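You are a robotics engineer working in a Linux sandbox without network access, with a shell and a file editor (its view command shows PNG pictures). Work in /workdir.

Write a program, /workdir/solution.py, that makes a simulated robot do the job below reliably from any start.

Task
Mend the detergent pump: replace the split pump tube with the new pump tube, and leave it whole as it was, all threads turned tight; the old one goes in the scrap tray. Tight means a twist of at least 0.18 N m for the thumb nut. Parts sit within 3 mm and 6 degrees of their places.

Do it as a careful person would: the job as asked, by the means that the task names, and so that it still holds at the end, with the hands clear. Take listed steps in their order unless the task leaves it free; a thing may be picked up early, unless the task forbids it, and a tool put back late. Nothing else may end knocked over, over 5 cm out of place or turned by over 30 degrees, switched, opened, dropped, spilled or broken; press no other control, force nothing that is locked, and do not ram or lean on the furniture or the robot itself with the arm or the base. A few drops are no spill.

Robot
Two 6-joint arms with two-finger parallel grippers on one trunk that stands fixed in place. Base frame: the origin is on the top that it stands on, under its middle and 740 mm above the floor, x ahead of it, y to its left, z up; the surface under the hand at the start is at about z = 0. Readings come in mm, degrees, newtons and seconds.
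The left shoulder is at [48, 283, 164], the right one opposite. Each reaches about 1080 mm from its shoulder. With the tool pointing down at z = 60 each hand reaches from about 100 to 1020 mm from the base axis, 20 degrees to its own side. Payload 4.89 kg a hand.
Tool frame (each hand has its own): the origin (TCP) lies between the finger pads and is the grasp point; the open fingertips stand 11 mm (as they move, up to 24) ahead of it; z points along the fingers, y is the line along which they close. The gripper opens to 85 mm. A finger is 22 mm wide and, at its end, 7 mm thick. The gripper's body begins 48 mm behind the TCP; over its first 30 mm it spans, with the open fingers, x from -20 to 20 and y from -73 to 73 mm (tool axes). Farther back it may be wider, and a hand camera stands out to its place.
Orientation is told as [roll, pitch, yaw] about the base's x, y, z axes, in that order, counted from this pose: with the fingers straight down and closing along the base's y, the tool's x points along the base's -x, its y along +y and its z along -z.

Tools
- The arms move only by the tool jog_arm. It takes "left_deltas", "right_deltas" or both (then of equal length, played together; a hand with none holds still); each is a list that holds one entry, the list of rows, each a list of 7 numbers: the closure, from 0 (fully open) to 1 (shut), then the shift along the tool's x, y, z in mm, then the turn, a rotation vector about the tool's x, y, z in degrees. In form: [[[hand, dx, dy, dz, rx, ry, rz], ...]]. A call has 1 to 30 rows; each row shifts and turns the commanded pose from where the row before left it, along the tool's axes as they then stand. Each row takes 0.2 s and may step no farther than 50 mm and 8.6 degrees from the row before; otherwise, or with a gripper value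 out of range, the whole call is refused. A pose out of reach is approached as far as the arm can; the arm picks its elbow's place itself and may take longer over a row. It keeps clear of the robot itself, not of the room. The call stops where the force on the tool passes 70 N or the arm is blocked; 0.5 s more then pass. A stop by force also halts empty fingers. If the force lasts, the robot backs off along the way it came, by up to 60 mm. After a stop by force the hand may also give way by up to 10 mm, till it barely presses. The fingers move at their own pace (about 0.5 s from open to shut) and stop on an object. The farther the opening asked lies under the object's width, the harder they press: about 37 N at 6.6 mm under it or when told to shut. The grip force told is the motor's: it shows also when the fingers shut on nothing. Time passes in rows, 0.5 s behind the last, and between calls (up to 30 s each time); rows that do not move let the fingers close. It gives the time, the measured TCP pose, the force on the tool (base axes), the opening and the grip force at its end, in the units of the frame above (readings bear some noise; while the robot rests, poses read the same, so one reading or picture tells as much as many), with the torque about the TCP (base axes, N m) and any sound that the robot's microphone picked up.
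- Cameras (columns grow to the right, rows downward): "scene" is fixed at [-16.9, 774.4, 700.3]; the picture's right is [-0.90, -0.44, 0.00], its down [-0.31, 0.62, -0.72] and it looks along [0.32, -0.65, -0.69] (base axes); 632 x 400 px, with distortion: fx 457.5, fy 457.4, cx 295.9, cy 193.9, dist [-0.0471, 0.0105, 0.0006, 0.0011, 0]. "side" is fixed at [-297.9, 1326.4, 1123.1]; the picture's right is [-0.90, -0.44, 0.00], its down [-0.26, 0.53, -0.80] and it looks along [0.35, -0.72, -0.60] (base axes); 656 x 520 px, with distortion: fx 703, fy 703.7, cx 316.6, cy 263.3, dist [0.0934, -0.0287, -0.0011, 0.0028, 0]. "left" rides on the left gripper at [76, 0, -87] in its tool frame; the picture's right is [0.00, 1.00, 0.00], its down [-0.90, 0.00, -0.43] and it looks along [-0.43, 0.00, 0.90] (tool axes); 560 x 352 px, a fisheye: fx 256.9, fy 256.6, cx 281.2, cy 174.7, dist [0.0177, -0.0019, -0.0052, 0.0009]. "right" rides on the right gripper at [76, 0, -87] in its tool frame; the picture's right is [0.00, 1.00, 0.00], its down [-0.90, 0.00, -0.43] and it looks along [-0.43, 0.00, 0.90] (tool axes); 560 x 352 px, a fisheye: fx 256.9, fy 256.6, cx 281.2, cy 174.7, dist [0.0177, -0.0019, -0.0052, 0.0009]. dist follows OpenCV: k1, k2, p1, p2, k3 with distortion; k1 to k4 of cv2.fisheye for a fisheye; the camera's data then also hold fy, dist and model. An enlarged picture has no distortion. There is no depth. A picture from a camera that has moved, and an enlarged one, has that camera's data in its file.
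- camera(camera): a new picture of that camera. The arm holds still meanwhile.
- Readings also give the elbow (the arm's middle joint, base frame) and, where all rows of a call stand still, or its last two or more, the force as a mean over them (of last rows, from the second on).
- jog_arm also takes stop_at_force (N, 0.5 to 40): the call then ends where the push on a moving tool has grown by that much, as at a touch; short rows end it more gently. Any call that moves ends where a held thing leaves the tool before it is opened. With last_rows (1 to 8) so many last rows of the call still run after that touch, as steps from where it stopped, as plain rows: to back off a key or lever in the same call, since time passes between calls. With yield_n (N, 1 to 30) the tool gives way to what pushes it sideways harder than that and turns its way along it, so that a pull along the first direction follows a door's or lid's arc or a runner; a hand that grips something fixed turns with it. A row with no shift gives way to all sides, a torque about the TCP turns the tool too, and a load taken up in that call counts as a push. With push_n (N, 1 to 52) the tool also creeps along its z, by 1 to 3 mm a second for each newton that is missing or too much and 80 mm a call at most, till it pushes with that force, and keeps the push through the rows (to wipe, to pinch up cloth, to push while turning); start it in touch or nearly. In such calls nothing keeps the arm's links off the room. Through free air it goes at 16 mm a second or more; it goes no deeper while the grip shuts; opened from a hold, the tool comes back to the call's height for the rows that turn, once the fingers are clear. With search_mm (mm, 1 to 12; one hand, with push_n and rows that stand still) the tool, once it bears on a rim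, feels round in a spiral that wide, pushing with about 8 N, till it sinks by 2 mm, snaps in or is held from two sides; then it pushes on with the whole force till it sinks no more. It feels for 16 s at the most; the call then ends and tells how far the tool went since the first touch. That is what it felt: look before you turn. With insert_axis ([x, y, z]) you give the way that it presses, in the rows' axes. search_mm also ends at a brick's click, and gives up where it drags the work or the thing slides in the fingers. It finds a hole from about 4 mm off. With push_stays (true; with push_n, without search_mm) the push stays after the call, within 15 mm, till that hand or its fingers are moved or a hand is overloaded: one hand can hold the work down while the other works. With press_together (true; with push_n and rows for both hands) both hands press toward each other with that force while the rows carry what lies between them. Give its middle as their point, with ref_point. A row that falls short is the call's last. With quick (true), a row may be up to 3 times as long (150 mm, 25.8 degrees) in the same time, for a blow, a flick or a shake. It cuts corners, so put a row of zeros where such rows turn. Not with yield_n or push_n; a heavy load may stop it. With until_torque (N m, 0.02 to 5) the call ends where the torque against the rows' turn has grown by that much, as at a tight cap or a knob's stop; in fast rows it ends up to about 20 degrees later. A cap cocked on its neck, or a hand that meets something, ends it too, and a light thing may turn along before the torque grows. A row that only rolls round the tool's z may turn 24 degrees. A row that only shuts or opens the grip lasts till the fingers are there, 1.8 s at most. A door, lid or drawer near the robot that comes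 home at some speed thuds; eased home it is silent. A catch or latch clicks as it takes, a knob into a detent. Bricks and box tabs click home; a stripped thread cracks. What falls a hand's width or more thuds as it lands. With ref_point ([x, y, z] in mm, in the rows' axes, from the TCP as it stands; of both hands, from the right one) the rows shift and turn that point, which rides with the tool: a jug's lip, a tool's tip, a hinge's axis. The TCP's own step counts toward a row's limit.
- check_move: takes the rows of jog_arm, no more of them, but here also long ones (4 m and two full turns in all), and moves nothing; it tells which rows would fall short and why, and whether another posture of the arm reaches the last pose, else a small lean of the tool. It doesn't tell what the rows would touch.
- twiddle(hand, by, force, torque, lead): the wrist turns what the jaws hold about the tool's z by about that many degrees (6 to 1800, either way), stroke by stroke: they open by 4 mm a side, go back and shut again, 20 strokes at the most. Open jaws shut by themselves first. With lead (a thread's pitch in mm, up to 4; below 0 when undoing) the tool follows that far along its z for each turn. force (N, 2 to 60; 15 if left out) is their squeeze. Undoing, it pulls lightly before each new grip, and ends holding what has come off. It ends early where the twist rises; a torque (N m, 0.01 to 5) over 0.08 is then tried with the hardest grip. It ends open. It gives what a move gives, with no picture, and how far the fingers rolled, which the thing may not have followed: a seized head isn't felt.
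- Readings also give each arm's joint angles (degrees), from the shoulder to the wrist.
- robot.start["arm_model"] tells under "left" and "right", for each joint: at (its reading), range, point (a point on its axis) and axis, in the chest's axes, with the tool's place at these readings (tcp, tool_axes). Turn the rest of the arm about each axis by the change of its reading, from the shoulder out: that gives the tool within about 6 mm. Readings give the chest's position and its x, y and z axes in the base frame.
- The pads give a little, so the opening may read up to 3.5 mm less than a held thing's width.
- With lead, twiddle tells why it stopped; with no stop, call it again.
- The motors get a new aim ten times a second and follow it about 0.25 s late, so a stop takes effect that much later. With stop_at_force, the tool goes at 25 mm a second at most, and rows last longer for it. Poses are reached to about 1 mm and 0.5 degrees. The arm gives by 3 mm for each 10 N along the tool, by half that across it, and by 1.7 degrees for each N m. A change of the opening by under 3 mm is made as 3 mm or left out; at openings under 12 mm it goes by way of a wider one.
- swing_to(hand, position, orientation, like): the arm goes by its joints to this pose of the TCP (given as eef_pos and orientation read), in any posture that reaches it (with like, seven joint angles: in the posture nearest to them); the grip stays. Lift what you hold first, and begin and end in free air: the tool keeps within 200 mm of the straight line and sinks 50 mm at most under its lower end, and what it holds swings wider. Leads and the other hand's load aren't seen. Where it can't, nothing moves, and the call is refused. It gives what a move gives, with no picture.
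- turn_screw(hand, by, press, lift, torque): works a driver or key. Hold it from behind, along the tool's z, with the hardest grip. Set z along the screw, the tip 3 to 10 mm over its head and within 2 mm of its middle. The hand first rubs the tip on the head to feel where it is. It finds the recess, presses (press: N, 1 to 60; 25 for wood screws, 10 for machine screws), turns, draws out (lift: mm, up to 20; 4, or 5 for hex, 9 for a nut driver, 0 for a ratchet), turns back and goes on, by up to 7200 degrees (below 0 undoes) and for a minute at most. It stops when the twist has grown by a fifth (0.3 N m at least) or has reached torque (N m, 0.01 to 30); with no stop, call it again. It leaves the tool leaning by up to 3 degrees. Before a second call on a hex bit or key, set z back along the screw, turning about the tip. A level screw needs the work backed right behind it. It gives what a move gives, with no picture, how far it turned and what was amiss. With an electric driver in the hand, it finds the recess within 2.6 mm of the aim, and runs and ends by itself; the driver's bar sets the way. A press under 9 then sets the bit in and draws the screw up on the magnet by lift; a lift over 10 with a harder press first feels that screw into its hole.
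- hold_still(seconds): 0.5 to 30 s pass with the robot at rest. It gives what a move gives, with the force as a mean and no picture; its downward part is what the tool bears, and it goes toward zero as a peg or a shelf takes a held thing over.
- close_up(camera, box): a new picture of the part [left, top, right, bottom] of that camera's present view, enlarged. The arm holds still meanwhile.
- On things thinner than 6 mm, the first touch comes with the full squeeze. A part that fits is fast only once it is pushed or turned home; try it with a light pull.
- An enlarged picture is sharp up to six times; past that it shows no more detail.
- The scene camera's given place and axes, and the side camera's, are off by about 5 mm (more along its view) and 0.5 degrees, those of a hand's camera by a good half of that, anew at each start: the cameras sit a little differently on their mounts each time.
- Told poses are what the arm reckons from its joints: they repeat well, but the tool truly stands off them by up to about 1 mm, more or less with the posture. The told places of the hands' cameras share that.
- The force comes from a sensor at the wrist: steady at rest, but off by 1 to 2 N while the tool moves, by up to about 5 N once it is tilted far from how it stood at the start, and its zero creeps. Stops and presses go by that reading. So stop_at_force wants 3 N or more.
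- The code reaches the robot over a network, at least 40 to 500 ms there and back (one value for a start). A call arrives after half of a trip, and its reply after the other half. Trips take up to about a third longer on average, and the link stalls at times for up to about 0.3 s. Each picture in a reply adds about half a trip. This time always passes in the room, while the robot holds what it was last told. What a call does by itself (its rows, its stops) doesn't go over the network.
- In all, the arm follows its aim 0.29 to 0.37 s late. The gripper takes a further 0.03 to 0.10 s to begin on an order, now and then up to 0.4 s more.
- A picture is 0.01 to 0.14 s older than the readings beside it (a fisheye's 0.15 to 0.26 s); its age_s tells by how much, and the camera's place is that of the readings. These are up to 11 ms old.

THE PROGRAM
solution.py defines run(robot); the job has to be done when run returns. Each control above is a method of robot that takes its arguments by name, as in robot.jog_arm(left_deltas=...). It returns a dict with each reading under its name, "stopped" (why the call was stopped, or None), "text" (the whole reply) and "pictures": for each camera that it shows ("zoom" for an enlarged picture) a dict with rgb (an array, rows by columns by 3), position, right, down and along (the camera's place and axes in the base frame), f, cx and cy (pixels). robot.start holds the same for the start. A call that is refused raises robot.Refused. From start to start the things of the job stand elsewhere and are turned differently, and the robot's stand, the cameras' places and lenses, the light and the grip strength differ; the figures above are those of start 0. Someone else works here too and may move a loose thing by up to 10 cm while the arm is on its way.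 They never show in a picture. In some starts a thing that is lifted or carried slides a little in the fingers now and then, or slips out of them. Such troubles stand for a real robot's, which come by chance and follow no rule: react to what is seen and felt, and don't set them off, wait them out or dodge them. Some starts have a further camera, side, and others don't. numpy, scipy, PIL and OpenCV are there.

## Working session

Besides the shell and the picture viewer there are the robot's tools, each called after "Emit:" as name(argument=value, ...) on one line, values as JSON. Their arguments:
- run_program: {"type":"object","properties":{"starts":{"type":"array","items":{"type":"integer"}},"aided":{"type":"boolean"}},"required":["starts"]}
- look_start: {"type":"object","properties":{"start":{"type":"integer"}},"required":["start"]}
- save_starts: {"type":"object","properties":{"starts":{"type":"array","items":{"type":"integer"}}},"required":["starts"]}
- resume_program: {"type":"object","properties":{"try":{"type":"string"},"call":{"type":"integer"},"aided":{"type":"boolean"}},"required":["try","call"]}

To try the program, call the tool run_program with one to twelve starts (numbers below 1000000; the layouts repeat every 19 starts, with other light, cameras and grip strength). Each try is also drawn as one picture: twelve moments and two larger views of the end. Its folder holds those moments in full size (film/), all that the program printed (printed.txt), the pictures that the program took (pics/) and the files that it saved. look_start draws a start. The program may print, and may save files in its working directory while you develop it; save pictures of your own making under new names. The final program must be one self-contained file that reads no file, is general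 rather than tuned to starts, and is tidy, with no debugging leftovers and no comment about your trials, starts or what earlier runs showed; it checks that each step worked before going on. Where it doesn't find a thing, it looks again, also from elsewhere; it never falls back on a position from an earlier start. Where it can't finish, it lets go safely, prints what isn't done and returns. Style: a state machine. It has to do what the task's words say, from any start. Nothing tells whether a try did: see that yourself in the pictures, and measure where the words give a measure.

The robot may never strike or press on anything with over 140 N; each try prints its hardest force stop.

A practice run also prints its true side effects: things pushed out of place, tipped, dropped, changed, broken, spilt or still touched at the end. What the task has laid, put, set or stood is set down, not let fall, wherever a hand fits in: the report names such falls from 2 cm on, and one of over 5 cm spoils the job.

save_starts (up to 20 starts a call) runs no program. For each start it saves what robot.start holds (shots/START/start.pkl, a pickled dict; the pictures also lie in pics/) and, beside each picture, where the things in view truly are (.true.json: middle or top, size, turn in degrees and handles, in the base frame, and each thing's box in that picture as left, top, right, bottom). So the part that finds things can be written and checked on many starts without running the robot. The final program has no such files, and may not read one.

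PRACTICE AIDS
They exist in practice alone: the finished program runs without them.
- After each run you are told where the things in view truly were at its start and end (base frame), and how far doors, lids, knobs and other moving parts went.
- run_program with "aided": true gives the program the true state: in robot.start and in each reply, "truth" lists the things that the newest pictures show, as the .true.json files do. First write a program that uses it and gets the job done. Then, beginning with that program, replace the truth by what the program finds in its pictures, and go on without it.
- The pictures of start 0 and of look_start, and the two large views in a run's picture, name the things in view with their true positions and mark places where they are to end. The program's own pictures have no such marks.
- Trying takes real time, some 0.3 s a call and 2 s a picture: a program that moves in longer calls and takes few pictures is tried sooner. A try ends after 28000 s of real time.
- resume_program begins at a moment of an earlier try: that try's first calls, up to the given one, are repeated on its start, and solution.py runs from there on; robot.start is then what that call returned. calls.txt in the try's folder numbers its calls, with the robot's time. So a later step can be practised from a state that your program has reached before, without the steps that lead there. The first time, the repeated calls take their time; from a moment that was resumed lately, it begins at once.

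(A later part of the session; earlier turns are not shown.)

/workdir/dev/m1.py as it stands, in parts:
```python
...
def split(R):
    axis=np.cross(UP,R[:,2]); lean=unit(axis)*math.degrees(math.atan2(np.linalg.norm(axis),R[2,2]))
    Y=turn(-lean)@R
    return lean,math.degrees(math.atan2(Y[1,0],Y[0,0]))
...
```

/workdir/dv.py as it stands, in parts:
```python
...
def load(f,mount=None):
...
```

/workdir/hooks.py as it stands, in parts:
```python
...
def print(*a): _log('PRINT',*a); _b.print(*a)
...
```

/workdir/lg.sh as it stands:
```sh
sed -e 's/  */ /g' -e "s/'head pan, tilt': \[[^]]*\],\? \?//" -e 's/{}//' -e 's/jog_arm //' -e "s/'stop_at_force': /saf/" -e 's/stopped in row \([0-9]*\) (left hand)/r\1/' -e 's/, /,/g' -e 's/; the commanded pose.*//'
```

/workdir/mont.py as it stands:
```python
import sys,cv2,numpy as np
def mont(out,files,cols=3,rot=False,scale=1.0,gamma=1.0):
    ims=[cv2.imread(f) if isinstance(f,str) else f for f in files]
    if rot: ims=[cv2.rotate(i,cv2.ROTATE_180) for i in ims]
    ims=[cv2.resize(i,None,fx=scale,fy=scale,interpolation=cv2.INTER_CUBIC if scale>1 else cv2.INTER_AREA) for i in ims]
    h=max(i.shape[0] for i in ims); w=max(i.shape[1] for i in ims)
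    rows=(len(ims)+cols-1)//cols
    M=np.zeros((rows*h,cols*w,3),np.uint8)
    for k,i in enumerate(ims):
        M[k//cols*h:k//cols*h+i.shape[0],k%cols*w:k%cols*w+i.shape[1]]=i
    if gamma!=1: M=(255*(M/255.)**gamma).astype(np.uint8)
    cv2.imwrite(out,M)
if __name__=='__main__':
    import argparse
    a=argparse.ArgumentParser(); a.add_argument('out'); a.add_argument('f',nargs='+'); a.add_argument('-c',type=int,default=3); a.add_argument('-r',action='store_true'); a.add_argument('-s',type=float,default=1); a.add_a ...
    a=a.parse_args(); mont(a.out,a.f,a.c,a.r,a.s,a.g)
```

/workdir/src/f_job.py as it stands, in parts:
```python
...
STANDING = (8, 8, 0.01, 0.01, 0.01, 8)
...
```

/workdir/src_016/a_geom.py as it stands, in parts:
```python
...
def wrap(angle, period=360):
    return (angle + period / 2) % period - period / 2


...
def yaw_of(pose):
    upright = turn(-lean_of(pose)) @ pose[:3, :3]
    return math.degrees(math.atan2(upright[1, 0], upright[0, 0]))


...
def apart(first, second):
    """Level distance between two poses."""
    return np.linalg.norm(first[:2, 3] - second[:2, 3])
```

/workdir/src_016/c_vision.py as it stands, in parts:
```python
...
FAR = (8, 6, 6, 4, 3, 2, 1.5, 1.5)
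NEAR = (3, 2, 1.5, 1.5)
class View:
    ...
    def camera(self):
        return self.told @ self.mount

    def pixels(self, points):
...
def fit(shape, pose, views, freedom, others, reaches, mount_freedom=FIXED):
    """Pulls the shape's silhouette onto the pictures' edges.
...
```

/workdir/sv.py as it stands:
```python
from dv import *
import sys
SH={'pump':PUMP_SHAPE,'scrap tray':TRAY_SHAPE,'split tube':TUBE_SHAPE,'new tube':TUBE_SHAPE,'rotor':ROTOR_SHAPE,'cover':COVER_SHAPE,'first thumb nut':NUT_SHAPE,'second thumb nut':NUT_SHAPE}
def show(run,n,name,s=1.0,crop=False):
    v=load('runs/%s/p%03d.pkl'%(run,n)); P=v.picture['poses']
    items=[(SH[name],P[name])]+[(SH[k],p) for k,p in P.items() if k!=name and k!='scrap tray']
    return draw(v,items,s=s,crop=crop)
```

Emit:
run_program(starts=[19,20,21,23,24,25,26,28,29,31,32,33], aided=true)

```text
start 19: the program ran to its end; ended at 1418 s after 701 calls; force stops 0; side effects: dp worn was dropped, not set down; picture: runs/018_start19/film.png
truly, at the start (base frame, mm): pump body middle [334.0, 22.0, 53.0], turned -40.0 degrees; new pump tube middle [286.0, 444.0, 22.0], turned 59.0 degrees; pump rotor middle [344.0, 34.0, 73.0], turned -40.0 degrees; pump cover middle [344.0, 34.0, 100.0], turned -40.0 degrees; thumb nut middle [304.0, 67.0, 103.0], turned -40.0 degrees; thumb nut middle [384.0, 0.0, 103.0], turned -40.0 degrees; split pump tube middle [329.0, 16.0, 74.0], turned -40.0 degrees; scrap top [326.0, -208.0, 4.0], turned -83.0 degrees; pump leaflet middle [599.0, 114.0, 133.0], turned -92.0 degrees; scrap tray middle [326.0, -208.0, 15.0], turned -83.0 degrees; spares board middle [329.0, 355.0, 4.0], turned -82.0 degrees
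truly, at the end (base frame, mm): pump body middle [333.0, 23.0, 53.0], turned -39.0 degrees; new pump tube middle [327.0, 16.0, 74.0], turned -39.0 degrees; pump rotor middle [342.0, 35.0, 73.0], turned -39.0 degrees; pump cover middle [343.0, 36.0, 100.0], turned -39.0 degrees; thumb nut middle [225.0, 119.0, 9.0], turned -45.0 degrees; thumb nut middle [396.0, 157.0, 9.0], turned 0.0 degrees; split pump tube middle [318.0, -208.0, 20.0], turned -83.0 degrees; scrap top [326.0, -208.0, 4.0], turned -83.0 degrees; pump leaflet middle [599.0, 114.0, 133.0], turned -92.0 degrees; spares board middle [329.0, 355.0, 4.0], turned -82.0 degrees; scrap tray middle [326.0, -208.0, 15.0], turned -83.0 degrees
Trouble in discard (split tube): injected slip
Trouble in lift (split tube): injected slip
Trouble in set_aside (new tube): injected slip
Trouble in set_aside (new tube): injected slip
Trouble in insert (new tube): injected slip
Trouble in insert (rotor): injected slip
Trouble in carry (rotor): injected slip
Trouble in insert (rotor): injected slip
Trouble in insert (cover): injected slip
Trouble in insert (cover): injected slip
Trouble in insert (cover): injected slip

start 20: the program ran to its end; ended at 1340 s after 678 calls; force stops 0; side effects: none; picture: runs/018_start20/film.png
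truly, at the start (base frame, mm): pump body middle [340.0, 33.0, 53.0], turned -117.0 degrees; new pump tube middle [320.0, 354.0, 24.0], turned 104.0 degrees; pump rotor middle [354.0, 26.0, 73.0], turned -117.0 degrees; pump cover middle [354.0, 26.0, 100.0], turned -117.0 degrees; thumb nut middle [377.0, 73.0, 103.0], turned -117.0 degrees; thumb nut middle [330.0, -20.0, 103.0], turned -117.0 degrees; split pump tube middle [333.0, 37.0, 74.0], turned -117.0 degrees; scrap top [384.0, -215.0, 4.0], turned -75.0 degrees; pump leaflet middle [593.0, 178.0, 133.0], turned -84.0 degrees; scrap tray middle [384.0, -215.0, 15.0], turned -75.0 degrees; spares board middle [322.0, 329.0, 4.0], turned -81.0 degrees
truly, at the end (base frame, mm): pump body middle [339.0, 34.0, 53.0], turned -117.0 degrees; new pump tube middle [331.0, 37.0, 74.0], turned -118.0 degrees; pump rotor middle [352.0, 27.0, 73.0], turned -117.0 degrees; pump cover middle [352.0, 26.0, 100.0], turned -117.0 degrees; thumb nut middle [217.0, 113.0, 9.0], turned -112.0 degrees; thumb nut middle [272.0, -104.0, 9.0], turned -147.0 degrees; split pump tube middle [375.0, -215.0, 20.0], turned -75.0 degrees; scrap top [384.0, -215.0, 4.0], turned -75.0 degrees; pump leaflet middle [593.0, 178.0, 133.0], turned -84.0 degrees; spares board middle [322.0, 329.0, 4.0], turned -81.0 degrees; scrap tray middle [384.0, -215.0, 15.0], turned -75.0 degrees
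Trouble in carry (cover): injected slip
Trouble in set_aside (rotor): injected slip
Trouble in set_aside (rotor): injected slip
Trouble in set_aside (rotor): injected slip
Trouble in discard (split tube): injected slip
Trouble in insert (new tube): injected slip
Trouble in insert (rotor): injected slip
Trouble in insert (rotor): injected slip
Trouble in insert (cover): injected slip
Trouble in insert (cover): injected slip
Trouble in carry (cover): injected slip

start 21: the program ran to its end; ended at 1327 s after 581 calls; force stops 0; side effects: none; picture: runs/018_start21/film.png
truly, at the start (base frame, mm): pump body middle [328.0, 63.0, 53.0], turned -96.0 degrees; new pump tube middle [315.0, 391.0, 24.0], turned -5.0 degrees; pump rotor middle [343.0, 61.0, 73.0], turned -96.0 degrees; pump cover middle [343.0, 61.0, 100.0], turned -96.0 degrees; thumb nut middle [348.0, 113.0, 103.0], turned -96.0 degrees; thumb nut middle [338.0, 9.0, 103.0], turned -96.0 degrees; split pump tube middle [320.0, 63.0, 74.0], turned -96.0 degrees; scrap top [343.0, -217.0, 4.0], turned -97.0 degrees; pump leaflet middle [575.0, 73.0, 133.0], turned -89.0 degrees; scrap tray middle [343.0, -217.0, 15.0], turned -97.0 degrees; spares board middle [340.0, 341.0, 4.0], turned -86.0 degrees
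truly, at the end (base frame, mm): pump body middle [327.0, 64.0, 53.0], turned -95.0 degrees; new pump tube middle [318.0, 65.0, 74.0], turned -96.0 degrees; pump rotor middle [342.0, 63.0, 73.0], turned 175.0 degrees; pump cover middle [341.0, 62.0, 100.0], turned -96.0 degrees; thumb nut middle [405.0, -82.0, 9.0], turned -67.0 degrees; thumb nut middle [365.0, 207.0, 9.0], turned -127.0 degrees; split pump tube middle [334.0, -218.0, 20.0], turned -98.0 degrees; scrap top [343.0, -220.0, 4.0], turned -98.0 degrees; pump leaflet middle [576.0, 73.0, 133.0], turned -89.0 degrees; spares board middle [340.0, 341.0, 4.0], turned -86.0 degrees; scrap tray middle [343.0, -220.0, 15.0], turned -98.0 degrees
Trouble in set_aside (rotor): injected slip
Trouble in set_aside (rotor): injected slip
Trouble in carry (new tube): injected slip
Trouble in set_aside (new tube): injected slip
Trouble in insert (rotor): injected slip
Trouble in insert (rotor): injected slip
Trouble in insert (rotor): injected slip
Trouble in insert (cover): injected slip

start 23: the program ran to its end; ended at 1005 s after 463 calls; force stops 0; side effects: dp worn was dropped, not set down; picture: runs/018_start23/film.png
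truly, at the start (base frame, mm): pump body middle [359.0, -92.0, 53.0], turned -123.0 degrees; new pump tube middle [281.0, 304.0, 24.0], turned -162.0 degrees; pump rotor middle [372.0, -100.0, 73.0], turned -123.0 degrees; pump cover middle [372.0, -100.0, 100.0], turned -123.0 degrees; thumb nut middle [400.0, -56.0, 103.0], turned -123.0 degrees; thumb nut middle [344.0, -143.0, 103.0], turned -123.0 degrees; split pump tube middle [352.0, -87.0, 74.0], turned -123.0 degrees; scrap top [315.0, -281.0, 4.0], turned -93.0 degrees; pump leaflet middle [583.0, -42.0, 133.0], turned -93.0 degrees; scrap tray middle [315.0, -281.0, 15.0], turned -93.0 degrees; spares board middle [329.0, 253.0, 4.0], turned -90.0 degrees
truly, at the end (base frame, mm): pump body middle [359.0, -90.0, 53.0], turned -123.0 degrees; new pump tube middle [239.0, -56.0, 14.0], turned -19.0 degrees; pump rotor middle [198.0, -61.0, 15.0], turned -169.0 degrees; pump cover middle [274.0, 85.0, 11.0], turned -135.0 degrees; thumb nut middle [220.0, 12.0, 9.0], turned -106.0 degrees; thumb nut middle [390.0, 62.0, 9.0], turned -56.0 degrees; split pump tube middle [308.0, -282.0, 20.0], turned -92.0 degrees; scrap top [315.0, -282.0, 4.0], turned -93.0 degrees; spares board middle [329.0, 253.0, 4.0], turned -90.0 degrees; pump leaflet middle [583.0, -42.0, 133.0], turned -93.0 degrees
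Trouble in discard (split tube): injected slip
Trouble in discard (split tube): injected slip
Trouble in discard (split tube): injected slip
Trouble in carry (new tube): injected slip
Trouble in insert (new tube): injected slip
Trouble in take (new tube): it is not between the fingers
Trouble in take (new tube): it is not between the fingers
Trouble in take (new tube): it is not between the fingers
Trouble in take (new tube): it is not between the fingers
Trouble in take (new tube): it is not between the fingers
Trouble in take (new tube): it is not between the fingers
Not done: putting the new tube on the pump.
Not done: putting the rotor on the pump.
Not done: putting the cover on the pump.

start 24: the program ran to its end; ended at 1553 s after 807 calls; force stops 0; side effects: dp cover was dropped, not set down; picture: runs/018_start24/film.png
truly, at the start (base frame, mm): pump body middle [319.0, -7.0, 53.0], turned -96.0 degrees; new pump tube middle [270.0, 354.0, 24.0], turned 176.0 degrees; pump rotor middle [334.0, -9.0, 73.0], turned -96.0 degrees; pump cover middle [334.0, -9.0, 100.0], turned -96.0 degrees; thumb nut middle [340.0, 43.0, 103.0], turned -96.0 degrees; thumb nut middle [329.0, -61.0, 103.0], turned -96.0 degrees; split pump tube middle [311.0, -6.0, 74.0], turned -96.0 degrees; scrap top [339.0, -188.0, 4.0], turned -85.0 degrees; pump leaflet middle [585.0, 34.0, 133.0], turned -83.0 degrees; scrap tray middle [339.0, -188.0, 15.0], turned -85.0 degrees; spares board middle [339.0, 390.0, 4.0], turned -84.0 degrees
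truly, at the end (base frame, mm): pump body middle [318.0, -6.0, 53.0], turned -96.0 degrees; new pump tube middle [309.0, -5.0, 74.0], turned -96.0 degrees; pump rotor middle [333.0, -8.0, 73.0], turned -96.0 degrees; pump cover middle [334.0, -9.0, 100.0], turned -96.0 degrees; thumb nut middle [296.0, 141.0, 9.0], turned -99.0 degrees; thumb nut middle [362.0, 136.0, 9.0], turned -127.0 degrees; split pump tube middle [329.0, -189.0, 20.0], turned -85.0 degrees; scrap top [339.0, -188.0, 4.0], turned -85.0 degrees; pump leaflet middle [585.0, 34.0, 133.0], turned -83.0 degrees; scrap tray middle [339.0, -188.0, 15.0], turned -85.0 degrees; spares board middle [339.0, 390.0, 4.0], turned -84.0 degrees
Trouble in set_aside (first thumb nut): it slipped out of the fingers
Trouble in set_aside (cover): injected slip
Trouble in set_aside (cover): injected slip
Trouble in set_aside (cover): injected slip
Trouble in set_aside (rotor): injected slip
Trouble in set_aside (rotor): injected slip
Trouble in set_aside (rotor): injected slip
Trouble in discard (split tube): injected slip
Trouble in carry (split tube): injected slip
Trouble in insert (new tube): injected slip
Trouble in insert (new tube): injected slip
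Trouble in insert (rotor): injected slip
Trouble in insert (rotor): injected slip
Trouble in insert (rotor): injected slip

start 25: the program ran to its end; ended at 1414 s after 752 calls; force stops 0; side effects: none; picture: runs/018_start25/film.png
truly, at the start (base frame, mm): pump body middle [329.0, 114.0, 53.0], turned -100.0 degrees; new pump tube middle [211.0, 372.0, 24.0], turned -132.0 degrees; pump rotor middle [344.0, 112.0, 73.0], turned -100.0 degrees; pump cover middle [344.0, 112.0, 100.0], turned -100.0 degrees; thumb nut middle [353.0, 163.0, 103.0], turned -100.0 degrees; thumb nut middle [335.0, 60.0, 103.0], turned -100.0 degrees; split pump tube middle [321.0, 116.0, 74.0], turned -100.0 degrees; scrap top [299.0, -241.0, 4.0], turned -80.0 degrees; pump leaflet middle [527.0, 61.0, 133.0], turned -91.0 degrees
truly, at the end (base frame, mm): pump body middle [327.0, 115.0, 53.0], turned -99.0 degrees; new pump tube middle [411.0, 103.0, 56.0], turned -94.0 degrees; pump rotor middle [180.0, 137.0, 15.0], turned -135.0 degrees; pump cover middle [158.0, -12.0, 11.0], turned -150.0 degrees; thumb nut middle [259.0, -27.0, 9.0], turned -101.0 degrees; thumb nut middle [323.0, -37.0, 9.0], turned -117.0 degrees; split pump tube middle [292.0, -244.0, 20.0], turned -80.0 degrees; scrap top [299.0, -241.0, 4.0], turned -80.0 degrees; pump leaflet middle [527.0, 61.0, 133.0], turned -91.0 degrees; spares board middle [273.0, 323.0, 4.0], turned -80.0 degrees
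Trouble in set_aside (cover): injected slip
Trouble in set_aside (cover): injected slip
Trouble in set_aside (cover): injected slip
Trouble in set_aside (rotor): injected slip
Trouble in set_aside (rotor): injected slip
Trouble in set_aside (rotor): injected slip
Trouble in insert (new tube): injected slip
Trouble in find (new tube): the new tube is not to be seen
Trouble in find (new tube): the new tube is not to be seen
Trouble in find (new tube): the new tube is not to be seen
Trouble in find (new tube): the new tube is not to be seen
Trouble in find (new tube): the new tube is not to be seen
Trouble in find (new tube): the new tube is not to be seen
Trouble in find (new tube): the new tube is not to be seen
Not done: putting the new tube on the pump.
Not done: putting the rotor on the pump.
Not done: putting the cover on the pump.

start 26: the program ran to its end; ended at 1304 s after 637 calls; force stops 0; side effects: none; picture: runs/018_start26/film.png
truly, at the start (base frame, mm): pump body middle [261.0, 111.0, 53.0], turned -90.0 degrees; new pump tube middle [230.0, 361.0, 24.0], turned -119.0 degrees; pump rotor middle [276.0, 111.0, 73.0], turned -90.0 degrees; pump cover middle [276.0, 111.0, 100.0], turned -90.0 degrees; thumb nut middle [276.0, 163.0, 103.0], turned -90.0 degrees; thumb nut middle [275.0, 59.0, 103.0], turned -90.0 degrees; split pump tube middle [252.0, 111.0, 74.0], turned -90.0 degrees; scrap top [334.0, -213.0, 4.0], turned -116.0 degrees; pump leaflet middle [608.0, 70.0, 133.0], turned -90.0 degrees; spares board middle [332.0, 361.0, 4.0], turned -93.0 degrees; scrap tray middle [334.0, -213.0, 15.0], turned -116.0 degrees
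truly, at the end (base frame, mm): pump body middle [259.0, 111.0, 53.0], turned -89.0 degrees; new pump tube middle [250.0, 111.0, 74.0], turned -90.0 degrees; pump rotor middle [274.0, 111.0, 73.0], turned -89.0 degrees; pump cover middle [273.0, 111.0, 100.0], turned -90.0 degrees; thumb nut middle [399.0, 16.0, 9.0], turned -50.0 degrees; thumb nut middle [274.0, -40.0, 9.0], turned 23.0 degrees; split pump tube middle [327.0, -211.0, 20.0], turned -116.0 degrees; scrap top [334.0, -213.0, 4.0], turned -116.0 degrees; pump leaflet middle [608.0, 70.0, 133.0], turned -90.0 degrees; spares board middle [332.0, 361.0, 4.0], turned -93.0 degrees; scrap tray middle [334.0, -213.0, 15.0], turned -116.0 degrees
Trouble in carry (cover): injected slip
Trouble in set_aside (cover): injected slip
Trouble in set_aside (cover): injected slip
Trouble in insert (new tube): injected slip
Trouble in carry (rotor): injected slip
Trouble in carry (rotor): injected slip
Trouble in insert (cover): injected slip
Trouble in insert (cover): injected slip
Trouble in insert (cover): injected slip

start 28: the program ran to its end; ended at 1115 s after 518 calls; force stops 0; side effects: none; picture: runs/018_start28/film.png
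truly, at the start (base frame, mm): pump body middle [261.0, 145.0, 53.0], turned -97.0 degrees; new pump tube middle [239.0, 437.0, 24.0], turned -42.0 degrees; pump rotor middle [276.0, 143.0, 73.0], turned -97.0 degrees; pump cover middle [276.0, 143.0, 100.0], turned -97.0 degrees; thumb nut middle [282.0, 195.0, 103.0], turned -97.0 degrees; thumb nut middle [270.0, 91.0, 103.0], turned -97.0 degrees; split pump tube middle [253.0, 146.0, 74.0], turned -97.0 degrees; scrap top [324.0, -144.0, 4.0], turned -81.0 degrees; pump leaflet middle [597.0, 204.0, 133.0], turned -87.0 degrees; scrap tray middle [324.0, -144.0, 15.0], turned -81.0 degrees
truly, at the end (base frame, mm): pump body middle [259.0, 145.0, 53.0], turned -97.0 degrees; new pump tube middle [250.0, 146.0, 74.0], turned -96.0 degrees; pump rotor middle [262.0, 150.0, 75.0], turned 169.0 degrees; pump cover middle [157.0, -18.0, 11.0], turned -150.0 degrees; thumb nut middle [276.0, -8.0, 9.0], turned -3.0 degrees; thumb nut middle [394.0, 53.0, 9.0], turned -55.0 degrees; split pump tube middle [314.0, -145.0, 20.0], turned -81.0 degrees; scrap top [324.0, -144.0, 4.0], turned -81.0 degrees; pump leaflet middle [597.0, 204.0, 133.0], turned -87.0 degrees; scrap tray middle [324.0, -144.0, 15.0], turned -81.0 degrees; spares board middle [322.0, 370.0, 4.0], turned -101.0 degrees
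Trouble in set_aside (new tube): injected slip
Trouble in insert (new tube): injected slip
Trouble in insert (new tube): injected slip
Trouble in insert (rotor): injected slip
Trouble in insert (rotor): injected slip
Trouble in insert (rotor): injected slip
Trouble in take (rotor): the fingers met something
Trouble in take (rotor): the fingers met something
Trouble in take (rotor): the fingers met something
Trouble in take (rotor): the fingers met something
Trouble in take (rotor): the fingers met something
Not done: putting the rotor on the pump.
Not done: putting the cover on the pump.

start 29: the program ran to its end; ended at 895 s after 324 calls; force stops 0; side effects: none; picture: runs/018_start29/film.png
truly, at the start (base frame, mm): pump body middle [258.0, -43.0, 53.0], turned -62.0 degrees; new pump tube middle [284.0, 341.0, 24.0], turned 65.0 degrees; pump rotor middle [271.0, -36.0, 73.0], turned -62.0 degrees; pump cover middle [271.0, -36.0, 100.0], turned -62.0 degrees; thumb nut middle [247.0, 10.0, 103.0], turned -62.0 degrees; thumb nut middle [295.0, -83.0, 103.0], turned -62.0 degrees; split pump tube middle [250.0, -47.0, 74.0], turned -62.0 degrees; scrap top [316.0, -272.0, 4.0], turned -61.0 degrees; pump leaflet middle [613.0, 48.0, 133.0], turned -87.0 degrees; scrap tray middle [316.0, -272.0, 15.0], turned -61.0 degrees
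truly, at the end (base frame, mm): pump body middle [257.0, -43.0, 53.0], turned -62.0 degrees; new pump tube middle [376.0, 19.0, 10.0], turned -78.0 degrees; pump rotor middle [402.0, -22.0, 15.0], turned -15.0 degrees; pump cover middle [206.0, 138.0, 11.0], turned -120.0 degrees; thumb nut middle [343.0, 92.0, 9.0], turned -90.0 degrees; thumb nut middle [382.0, 35.0, 9.0], turned -31.0 degrees; split pump tube middle [308.0, -275.0, 20.0], turned -61.0 degrees; scrap top [316.0, -272.0, 4.0], turned -61.0 degrees; pump leaflet middle [613.0, 48.0, 133.0], turned -87.0 degrees; spares board middle [335.0, 341.0, 4.0], turned -80.0 degrees
Trouble in insert (new tube): injected slip
Trouble in take (new tube): it is not between the fingers
Trouble in take (new tube): it is not between the fingers
Trouble in take (new tube): it is not between the fingers
Trouble in take (new tube): it is not between the fingers
Trouble in take (new tube): it is not between the fingers
Trouble in take (new tube): it is not between the fingers
Trouble in take (new tube): it is not between the fingers
Not done: putting the new tube on the pump.
Not done: putting the rotor on the pump.
Not done: putting the cover on the pump.

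start 31: the program ran to its end; ended at 1460 s after 667 calls; force stops 0; side effects: none; picture: runs/018_start31/film.png
truly, at the start (base frame, mm): pump body middle [291.0, 10.0, 53.0], turned -67.0 degrees; new pump tube middle [258.0, 414.0, 24.0], turned 1.0 degrees; pump rotor middle [304.0, 15.0, 73.0], turned -67.0 degrees; pump cover middle [304.0, 15.0, 100.0], turned -67.0 degrees; thumb nut middle [284.0, 63.0, 103.0], turned -67.0 degrees; thumb nut middle [325.0, -32.0, 103.0], turned -67.0 degrees; split pump tube middle [283.0, 6.0, 74.0], turned -67.0 degrees; scrap top [382.0, -222.0, 4.0], turned -61.0 degrees; pump leaflet middle [590.0, 137.0, 133.0], turned -99.0 degrees; scrap tray middle [382.0, -222.0, 15.0], turned -61.0 degrees; spares board middle [328.0, 392.0, 4.0], turned -86.0 degrees
truly, at the end (base frame, mm): pump body middle [290.0, 10.0, 53.0], turned -66.0 degrees; new pump tube middle [281.0, 7.0, 74.0], turned -65.0 degrees; pump rotor middle [303.0, 16.0, 73.0], turned -66.0 degrees; pump cover middle [304.0, 16.0, 100.0], turned -67.0 degrees; thumb nut middle [255.0, 153.0, 9.0], turned -66.0 degrees; thumb nut middle [405.0, 108.0, 9.0], turned -51.0 degrees; split pump tube middle [375.0, -225.0, 20.0], turned -61.0 degrees; scrap top [382.0, -222.0, 4.0], turned -61.0 degrees; pump leaflet middle [590.0, 137.0, 133.0], turned -99.0 degrees; spares board middle [328.0, 392.0, 4.0], turned -86.0 degrees; scrap tray middle [382.0, -222.0, 15.0], turned -61.0 degrees
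Trouble in set_aside (cover): injected slip
Trouble in set_aside (cover): injected slip
Trouble in carry (cover): injected slip
Trouble in discard (split tube): injected slip
Trouble in discard (split tube): injected slip
Trouble in discard (split tube): injected slip
Trouble in set_aside (new tube): injected slip
Trouble in insert (new tube): injected slip
Trouble in insert (rotor): injected slip
Trouble in insert (rotor): injected slip
Trouble in insert (rotor): injected slip

start 32: the program ran to its end; ended at 821 s after 277 calls; force stops 0; side effects: none; picture: runs/018_start32/film.png
truly, at the start (base frame, mm): pump body middle [313.0, 8.0, 53.0], turned -111.0 degrees; new pump tube middle [265.0, 389.0, 24.0], turned -45.0 degrees; pump rotor middle [327.0, 3.0, 73.0], turned -111.0 degrees; pump cover middle [327.0, 3.0, 100.0], turned -111.0 degrees; thumb nut middle [346.0, 51.0, 103.0], turned -111.0 degrees; thumb nut middle [308.0, -46.0, 103.0], turned -111.0 degrees; split pump tube middle [305.0, 11.0, 74.0], turned -111.0 degrees; scrap top [318.0, -188.0, 4.0], turned -80.0 degrees; pump leaflet middle [592.0, 149.0, 133.0], turned -92.0 degrees; scrap tray middle [318.0, -188.0, 15.0], turned -80.0 degrees; spares board middle [331.0, 340.0, 4.0], turned -102.0 degrees
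truly, at the end (base frame, mm): pump body middle [312.0, 9.0, 53.0], turned -111.0 degrees; new pump tube middle [265.0, 389.0, 24.0], turned -45.0 degrees; pump rotor middle [326.0, 4.0, 73.0], turned -111.0 degrees; pump cover middle [218.0, 94.0, 11.0], turned -126.0 degrees; thumb nut middle [332.0, 156.0, 9.0], turned -117.0 degrees; thumb nut middle [395.0, 135.0, 9.0], turned -49.0 degrees; split pump tube middle [304.0, 12.0, 74.0], turned -111.0 degrees; scrap top [318.0, -188.0, 4.0], turned -80.0 degrees; pump leaflet middle [592.0, 149.0, 133.0], turned -92.0 degrees; spares board middle [331.0, 340.0, 4.0], turned -102.0 degrees; scrap tray middle [318.0, -188.0, 15.0], turned -80.0 degrees
Trouble in set_aside (cover): injected slip
Trouble in take (cover): it is not between the fingers
Trouble in take (cover): it is not between the fingers
Trouble in take (cover): it is not between the fingers
Trouble in take (cover): it is not between the fingers
Trouble in take (cover): it is not between the fingers
Trouble in take (cover): it is not between the fingers
Trouble in take (cover): it is not between the fingers
Not done: putting the cover on the bench.
Not done: putting the rotor on the bench.
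Not done: putting the split tube in the scrap tray.
Not done: putting the new tube on the pump.
Not done: putting the rotor on the pump.
Not done: putting the cover on the pump.

start 33: the program ran to its end; ended at 1248 s after 614 calls; force stops 0; side effects: none; picture: runs/018_start33/film.png
truly, at the start (base frame, mm): pump body middle [248.0, -12.0, 53.0], turned -122.0 degrees; new pump tube middle [291.0, 364.0, 24.0], turned 6.0 degrees; pump rotor middle [261.0, -20.0, 73.0], turned -122.0 degrees; pump cover middle [261.0, -20.0, 100.0], turned -122.0 degrees; thumb nut middle [289.0, 24.0, 103.0], turned -122.0 degrees; thumb nut middle [233.0, -64.0, 103.0], turned -122.0 degrees; split pump tube middle [241.0, -8.0, 74.0], turned -122.0 degrees; scrap top [398.0, -242.0, 4.0], turned -120.0 degrees; pump leaflet middle [591.0, 133.0, 133.0], turned -92.0 degrees; scrap tray middle [398.0, -242.0, 15.0], turned -120.0 degrees
truly, at the end (base frame, mm): pump body middle [247.0, -10.0, 53.0], turned -121.0 degrees; new pump tube middle [240.0, -5.0, 74.0], turned -121.0 degrees; pump rotor middle [260.0, -18.0, 73.0], turned -121.0 degrees; pump cover middle [260.0, -19.0, 100.0], turned -121.0 degrees; thumb nut middle [346.0, 99.0, 9.0], turned -153.0 degrees; thumb nut middle [383.0, -80.0, 9.0], turned -34.0 degrees; split pump tube middle [392.0, -237.0, 20.0], turned -120.0 degrees; scrap top [398.0, -242.0, 4.0], turned -120.0 degrees; pump leaflet middle [591.0, 133.0, 133.0], turned -92.0 degrees; spares board middle [323.0, 346.0, 4.0], turned -102.0 degrees
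Trouble in set_aside (cover): injected slip
Trouble in set_aside (cover): injected slip
Trouble in set_aside (rotor): injected slip
Trouble in discard (split tube): injected slip
Trouble in discard (split tube): injected slip
Trouble in discard (split tube): injected slip
Trouble in carry (new tube): injected slip
Trouble in set_aside (new tube): injected slip
Trouble in insert (new tube): injected slip
```

```bash
cd /workdir; for k in 23 25 28 29 32; do echo == $k; f=runs/018_start$k/log.txt; n=$(grep -n INJECT $f | tail -1 | cut -d: -f1); sed -n "$((n-1)),$((n))p" $f | sh lg.sh | cut -c1-160; m=$(tail -n +$n $f | grep -n "STATE take" | head -1 | cut -d: -f1); if [ -n "$m" ]; then sed -n "$((n+m-2)),$((n+m+14))p" $f | grep -v "close_up\|fall short" | sed '/Trouble/q' | grep "FIT\|stop_at_force': 6\|Trouble\| w [0-9.]* [23][0-9]\." | sh lg.sh | cut -c1-190; fi; done; python3 - <<'E'
from dv import *
ims=[]
for k,nm in ((23,'new pump tube'),(25,'new pump tube'),(28,'pump rotor'),(29,'new pump tube'),(32,'pump cover')):
    c=[]
    for f in sorted(glob.glob(f'runs/018_start{k}/p*.pkl'))[-14:]:
        v=load(f); ts=[t for t in v.picture['truth'] or [] if t['name']==nm]
        if not ts: continue
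        C=np.array(ts[0]['centre']); u,w=v.pixels(C[None]); s=v.picture['f']/np.linalg.norm(C-v.camera[:3,3]); H,W=v.light.shape[:2]
        if 50*s<u[0]<W-50*s and 50*s<w[0]<H-50*s: c.append((s,f,u[0],w[0],ts[0]['tilt']))
    s,f,u,w,t=max(c); v=load(f); r=int(75*s); im=cv2.getRectSubPix(v.picture['rgb'][...,::-1].copy(),(2*r,2*r),(float(u),float(w)))
    ims.append(cv2.resize((255*(im/255.)**.7).astype(np.uint8),(320,320),interpolation=cv2.INTER_AREA)); print(f,s,'tilt',t)
cv2.imwrite('v/a3.png',np.hstack(ims))
E
```

```text
== 23
 #318 t 816.1 [378.7,-109.7,199.0] [0.0,0.1,-46.4] F [0.9,0.2,0.2] M [-0.06,0.13,0.0] w 23.6 0.1 J6 0.0 
INJECT drop new tube on the pump [ 338.6 -148.8 154.1 133.3 -0.5 0.1]
 FIT tube ANYHOW [341,344] q 0.85 [230.7 -79. 11.4 158. 21.6 16.3] moved [ -1. -2.2 6.6 0.4 -4.9 -12.5] ERR [-16. -45.2 14.9 177. ] tilt 153
 FIT tube STANDING [349] q 0.89 [230.8 -79.6 11.1 158. 21.6 16.3] moved [-0.4 0.6 -0. 0.1 0. -0. ] ERR [-15.8 -45.9 14.6 177. ] tilt 153
 #350 {saf6} t 856.8 [265.8,-45.8,64.7] [14.6,22.6,-19.3] F [1.2,0.1,-1.0] M [0.03,0.18,0.11] w 28.0 0.0 J6 29.4 
 #351 t 857.9 [265.8,-45.8,64.7] [14.6,22.6,-19.3] F [1.4,-0.2,-1.5] M [0.1,0.22,0.1] w 0.0 34.1 J6 29.4 
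PRINT Trouble in take (new tube): it is not between the fingers
== 25
 #412 t 961.9 [338.5,106.4,194.5] [0.0,0.3,-45.1] F [0.8,0.0,0.1] M [-0.02,0.09,0.01] w 23.7 0.1 J6 -15.2 
INJECT drop new tube on the pump [378.4 146.1 149. -44.6 0.9 -0.2]
== 28
 #391 t 935.1 [282.5,130.4,198.9] [-0.1,0.2,-31.2] F [0.8,0.1,0.3] M [-0.03,0.11,-0.03] w 30.4 0.1 J6 -0.3 
INJECT drop rotor on the pump [ 282.3 131.1 157.2 -121.3 -0.2 -0.1]
 FIT pump rotor ANYHOW [414,417] q 0.55 [257.5 159.1 61.1 -97. 27.2 -4.8] moved [-6. 1.1 1.6 -0.4 0.4 20.3] ERR [ 0.5 6.1 0.6 90. ] tilt 151
 FIT pump rotor STANDING [422] q 0.58 [257.5 159.4 61.3 -96.9 27.2 -4.8] moved [-0.3 -0.1 -0. 0. -0. 0. ] ERR [ 0.5 6.4 0.8 90.1] tilt 151
 #423 {saf6} t 979.0 [253.8,139.8,109.9] [21.3,18.1,-48.6] F [0.6,1.3,0.9] M [-0.25,0.1,0.01] w 34.0 0.0 J6 -0.8 STOP r10: the force on the tool changed by as much as was asked
PRINT Trouble in take (rotor): the fingers met something
== 29
 #170 t 638.8 [276.5,-64.5,198.8] [0.2,-0.1,-51.3] F [-0.2,0.4,-0.1] M [-0.05,-0.05,0.01] w 24.1 0.1 J6 0.1 
INJECT drop new tube on the pump [321.6 -30. 155.8 -51.3 0.4 -0.9]
 FIT tube ANYHOW [193,196] q 0.80 [351.9 14. 6.4 103. -1.4 -17.8] moved [-0.3 -2. 2.3 -0.1 -5.2 2.5] ERR [ -47. -9.9 13.9 -179. ] tilt 162
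 FIT tube STANDING [201] q 0.85 [352. 14.2 6.4 103. -1.4 -17.8] moved [ 0.2 -0.1 0. 0. 0. -0. ] ERR [ -47. -9.7 13.9 -179. ] tilt 162
 #202 {saf6} t 686.1 [390.5,27.5,64.4] [-17.0,5.2,102.2] F [0.2,-0.2,-0.1] M [0.01,0.01,-0.01] w 28.4 0.1 J6 141.4 
 #203 t 687.3 [390.5,27.5,64.4] [-17.0,5.3,102.2] F [0.3,0.1,-0.3] M [-0.03,0.0,-0.02] w 0.0 27.3 J6 141.4 
PRINT Trouble in take (new tube): it is not between the fingers
== 32
 #97 t 527.9 [165.9,134.8,179.5] [0.0,-0.4,-44.8] F [0.8,-0.9,-0.5] M [0.15,0.08,0.01] w 31.6 0.0 J6 -1.2 {'heard': 'thud'}
INJECT drop cover on the bench [ 165.6 135. 148.8 -134.8 0. 0.1]
 FIT pump cover ANYHOW [120,123] q 0.73 [ 217.9 94.1 16.8 -126.1 -0.1 0. ] moved [-1.2 0.2 8.5 0. 3.5 5.6] ERR [-0.1 0.1 16.8 -0.1] tilt 180
 FIT pump cover STANDING [128] q 0.64 [ 217.9 93.8 16.8 -126. -0.1 0. ] moved [ 0.2 0.2 0. 0.1 -0. 0. ] ERR [-0.1 -0.2 16.8 -0. ] tilt 180
 #130 {saf6} t 581.4 [218.0,93.6,46.3] [0.1,0.4,-36.3] F [-0.3,-0.8,0.2] M [0.12,-0.07,0.03] w 35.9 0.0 J6 6.2 
 #131 t 582.8 [217.9,93.7,46.5] [0.0,-0.1,-36.3] F [-0.4,-0.5,-0.1] M [0.07,-0.08,0.02] w 0.0 32.1 J6 6.1 
PRINT Trouble in take (cover): it is not between the fingers
runs/018_start23/p450.pkl 3.606787149176108 tilt 153
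runs/018_start25/p724.pkl 0.6492854053564112 tilt 72
runs/018_start28/p453.pkl 2.2320801606789655 tilt 151
runs/018_start29/p311.pkl 3.777483189189228 tilt 162
runs/018_start32/p242.pkl 2.826335494877962 tilt 180
```

View /workdir/v/a3.png

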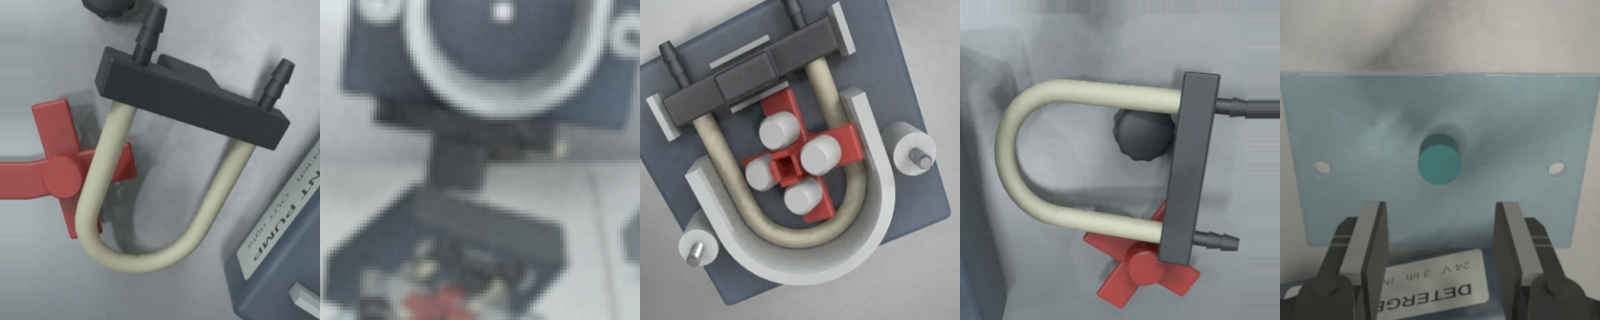

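```bash
cd /workdir && for k in 19 20 23 24 31 33; do echo "== $k"; grep "INJECT drop \(split\|cover on the b\)" runs/018_start$k/log.txt | sed 's/  */ /g' | cut -c13-100; done; echo; grep -h "INJECT drop.*on the pump" runs/018_*/log.txt | sed 's/[][]/ /g' | awk '{z=$(NF-3); n=$3; if((n=="new"&&z>141)||(n=="rotor"&&z>144)||(n=="cover"&&z>155)) a[n]++; else b[n]++} END{for(k in b) print k,"high",a[k],"other",b[k]}'; for k in 19 23; do f=runs/018_start$k/log.txt; n=$(grep -n "STATE check_tray" $f | tail -1 | cut -d: -f1); sed -n "$((n-4)),$((n))p" $f | sh lg.sh | cut -c1-170; done; f=runs/018_start24/log.txt;  n=$(grep -n "STATE check_seat cover" $f | tail -1 | cut -d: -f1); sed -n "$((n-5)),$((n))p" $f | sh lg.sh | cut -c1-170; grep -n "heard" runs/018_start19/log.txt runs/018_start23/log.txt runs/018_start24/log.txt | cut -c1-60 | wc -l
```

```text
== 19
split tube in the scrap tray [ 340.8 -205.9 137. -83.1 -0.1 -0.3]
split tube in the scrap tray [ 356.5 -201.7 36.3 -87.1 -0.4 0.4]
== 20
cover on the bench [ 352.3 27. 149.5 -117. -0.2 -0.2]
split tube in the scrap tray [ 400. -209.7 9. -75.3 -0.1 -0.3]
== 23
split tube in the scrap tray [ 330.3 -283.2 62.3 -92.8 -0.1 0.2]
split tube in the scrap tray [ 330.3 -282.5 134.3 -92.9 -0. 0.3]
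split tube in the scrap tray [ 330.5 -282.1 134.5 -92.7 -0.1 -0. ]
== 24
cover on the bench [ 167.8 140.5 149.1 -135.1 -0.1 -0. ]
cover on the bench [ 155.6 117.5 138.5 -134.8 0. -0.2]
cover on the bench [ 155.6 117.4 148.6 -135.3 -0.2 0.3]
split tube in the scrap tray [ 354.5 -187.1 48.9 -85.3 0.4 0. ]
split tube in the scrap tray [ 363. -186.6 136.7 -85.5 -0.4 0.3]
== 31
cover on the bench [ 349.8 206.4 30.8 -104.9 0.2 0.4]
cover on the bench [ 349.9 207.5 129.6 -104.8 0. 0. ]
cover on the bench [ 350.1 206.5 117.8 -106.7 0.1 -0.5]
split tube in the scrap tray [ 397. -214.7 34. -61.3 -0. 0.1]
split tube in the scrap tray [ 396.1 -214. 57.6 -61.2 0.1 -0. ]
split tube in the scrap tray [ 396.2 -213.8 26.6 -61.3 0. 0.1]
== 33
cover on the bench [ 282.5 174.7 118.9 -120.1 0. 0.3]
cover on the bench [ 284.9 175.1 -1.1 -120.1 0. 0.1]
split tube in the scrap tray [ 413. -248.7 22. -120.2 -0.1 -0. ]
split tube in the scrap tray [ 410.9 -249.1 7.4 -120. 0. -0.1]
split tube in the scrap tray [ 411.4 -248.3 16.2 -120.6 -0. -0.2]

rotor high 3 other 16
new high 7 other 14
cover high 4 other 6
 #204 {saf8} t 696.5 [285.3,-211.3,78.4] [-1.0,0.5,-83.6] F [0.1,-0.1,-1.0] M [0.01,0.02,-0.05] w 12.0 38.5 J6 -25.0 
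 #205 {saf4} t 700.1 [286.2,-211.2,46.9] [-0.9,0.5,-83.6] F [-0.2,0.4,1.1] M [-0.07,-0.08,-0.03] w 12.0 38.8 J6 -25.0 STOP r14: the force on the tool changed by as much a
 #206 t 701.4 [286.6,-212.1,46.8] [-0.9,0.5,-83.6] F [0.0,0.4,-0.4] M [-0.06,0.02,-0.03] w 25.6 0.0 J6 -25.0 
 #207 t 703.4 [285.8,-210.8,154.7] [-0.9,0.5,-83.6] F [0.1,-0.3,-0.8] M [0.04,0.01,-0.05] w 25.6 0.0 J6 -25.0 
STATE check_tray split tube real 1702
 #244 {saf8} t 705.4 [275.3,-280.2,79.2] [-1.2,0.0,-92.4] F [0.4,0.5,0.1] M [-0.07,0.04,0.03] w 12.0 41.9 J6 -30.4 
 #245 {saf4} t 708.8 [275.7,-281.4,47.8] [-1.2,-0.1,-92.4] F [0.8,1.2,1.7] M [-0.17,0.12,0.02] w 12.0 41.8 J6 -30.4 STOP r14: the force on the tool changed by as much as 
 #246 t 709.9 [275.6,-280.4,48.1] [-1.2,-0.1,-92.4] F [0.6,0.8,0.4] M [-0.09,0.07,0.02] w 25.6 0.1 J6 -30.4 
 #247 t 711.8 [275.5,-280.3,154.7] [-1.2,-0.1,-92.4] F [0.9,0.5,-0.9] M [-0.06,0.12,0.0] w 25.6 0.1 J6 -30.4 
STATE check_tray split tube real 1736
 #786 t 1518.6 [334.9,-8.4,160.0] [-0.2,-0.3,-5.8] F [-0.3,-0.9,-1.0] M [0.1,-0.04,0.0] w 20.0 42.9 J6 36.3 
 #787 {saf5} t 1521.2 [334.7,-8.7,144.3] [-0.2,-0.3,-5.8] F [0.2,-0.2,-1.6] M [0.03,0.08,0.0] w 20.0 42.8 J6 36.3 STOP r9: the force on the tool changed by as much as was
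 #788 {saf9} t 1524.3 [334.7,-8.7,129.2] [-0.3,-0.3,-5.8] F [0.2,-0.3,0.0] M [0.09,0.01,0.0] w 20.0 42.8 J6 36.2 STOP r12: the force on the tool changed by as much as was
 #789 t 1525.5 [334.7,-8.7,129.1] [0.0,-0.7,-5.8] F [-0.3,-0.4,-0.5] M [0.05,-0.02,0.01] w 34.5 0.1 J6 36.5 
 #790 t 1527.0 [334.2,-8.5,154.9] [0.0,-0.7,-5.8] F [0.0,-0.8,-0.8] M [0.1,0.02,0.0] w 34.5 0.1 J6 36.5 
STATE check_seat cover real 3127
12
```

```bash
cd /workdir && grep -B3 -A1 "Trouble in set_aside (first" runs/018_start24/log.txt | sh lg.sh | cut -c1-190; grep -h -B1 "INJECT drop" runs/018_*/log.txt | grep -v "^--" | paste - - | sed 's/[][]/ /g' | awk '{z=$(NF-3); if (z>125) {h=($0~/thud/)?"thud":"-"; s=($0~/stop_at/)?"feel":"move"; match($0,/INJECT drop [a-z ]*/); print substr($0,RSTART+12,RLENGTH-12),z,h,s}}' | grep -v "on the pump" | sort | tr '\n' ';'; grep -c . runs/018_start24/calls.txt; ls runs/018_start24 | grep -v pkl
```

```text
STATE set_aside first thumb nut real 667
 #45 t 250.1 [355.5,137.7,179.4] [-0.1,0.8,-60.0] F [0.1,-0.5,-0.3] M [0.06,0.01,0.0] w 25.5 43.1 J6 -35.3 
 #46 {saf8} t 252.1 [355.6,137.8,150.7] [-0.2,0.8,-60.0] F [-0.2,-0.2,0.1] M [0.02,-0.03,0.0] w 0.0 34.4 J6 -35.3 STOP r8: the held thing left the tool
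PRINT Trouble in set_aside (first thumb nut): it slipped out of the fingers
STATE recover first thumb nut real 689
cover on the bench    129.6 thud feel;cover on the bench    138.5 thud feel;cover on the bench    148.6 thud move;cover on the bench    148.8 thud move;cover on the bench    149.1 thud move;cover on the bench    149.2 - move;cover on the bench    149.5 - move;cover on the bench   148.9 - move;cover on the bench   149.9 thud move;rotor on the bench    129.5 thud feel;rotor on the bench    137.7 thud move;rotor on the bench    138.4 thud move;rotor on the bench    138.6 thud move;rotor on the bench    139.1 thud move;split tube in the scrap tray    134.3 thud move;split tube in the scrap tray    134.5 thud move;split tube in the scrap tray    136.7 - move;split tube in the scrap tray    137. thud move;807
calls.txt
film
film.png
log.txt
pics
printed.txt
solution.py
```

```bash
cd /workdir && cat > t10.py <<'E'
from dv import *
from sv import SH
from multiprocessing import Pool
def one(a):
    d,n,ispump=a
    v=load(f'{d}/p{n:03d}.pkl'); p=v.picture; nm='pump' if ispump else p['part']; P=p['poses']
    oth=[(SH[k],x) for k,x in P.items() if k not in (nm,'scrap tray')]
    A,qa=fit(SH[nm],P[nm],[v],STANDING,oth,NEAR); B,qb=fit(SH[nm],P[nm],[v],STANDING,oth,FAR)
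    return d,n,nm,qa,qb,apart(A,B),abs(wrap(yaw_of(A)-yaw_of(B)))
jobs=[]
for f in sorted(glob.glob('runs/01[678]*/log.txt')):
    st=''
    for l in open(f):
        if l.startswith('STATE'): st=l.split()[1]
        m=re.match(r' FIT (.*) STANDING \[(\d+)\]',l)
        if m and st=='take': jobs.append((os.path.dirname(f),int(m[2]),m[1]=='pump body'))
cv2.setNumThreads(1)
with Pool(2) as P: R=P.map(one,jobs)
print(len(R),np.percentile([r[5] for r in R],[50,90,99]))
for r in R:
    if r[5]>.5 or (r[6]>.6 and 'nut' not in r[2]): print(r[:3],np.array(r[3:]))
E
OMP_NUM_THREADS=1 python3 t10.py
```

```text
407 [0.   0.01 0.01]
('runs/016_start47', 289, 'cover') [0.01 0.18 9.57 1.51]
```

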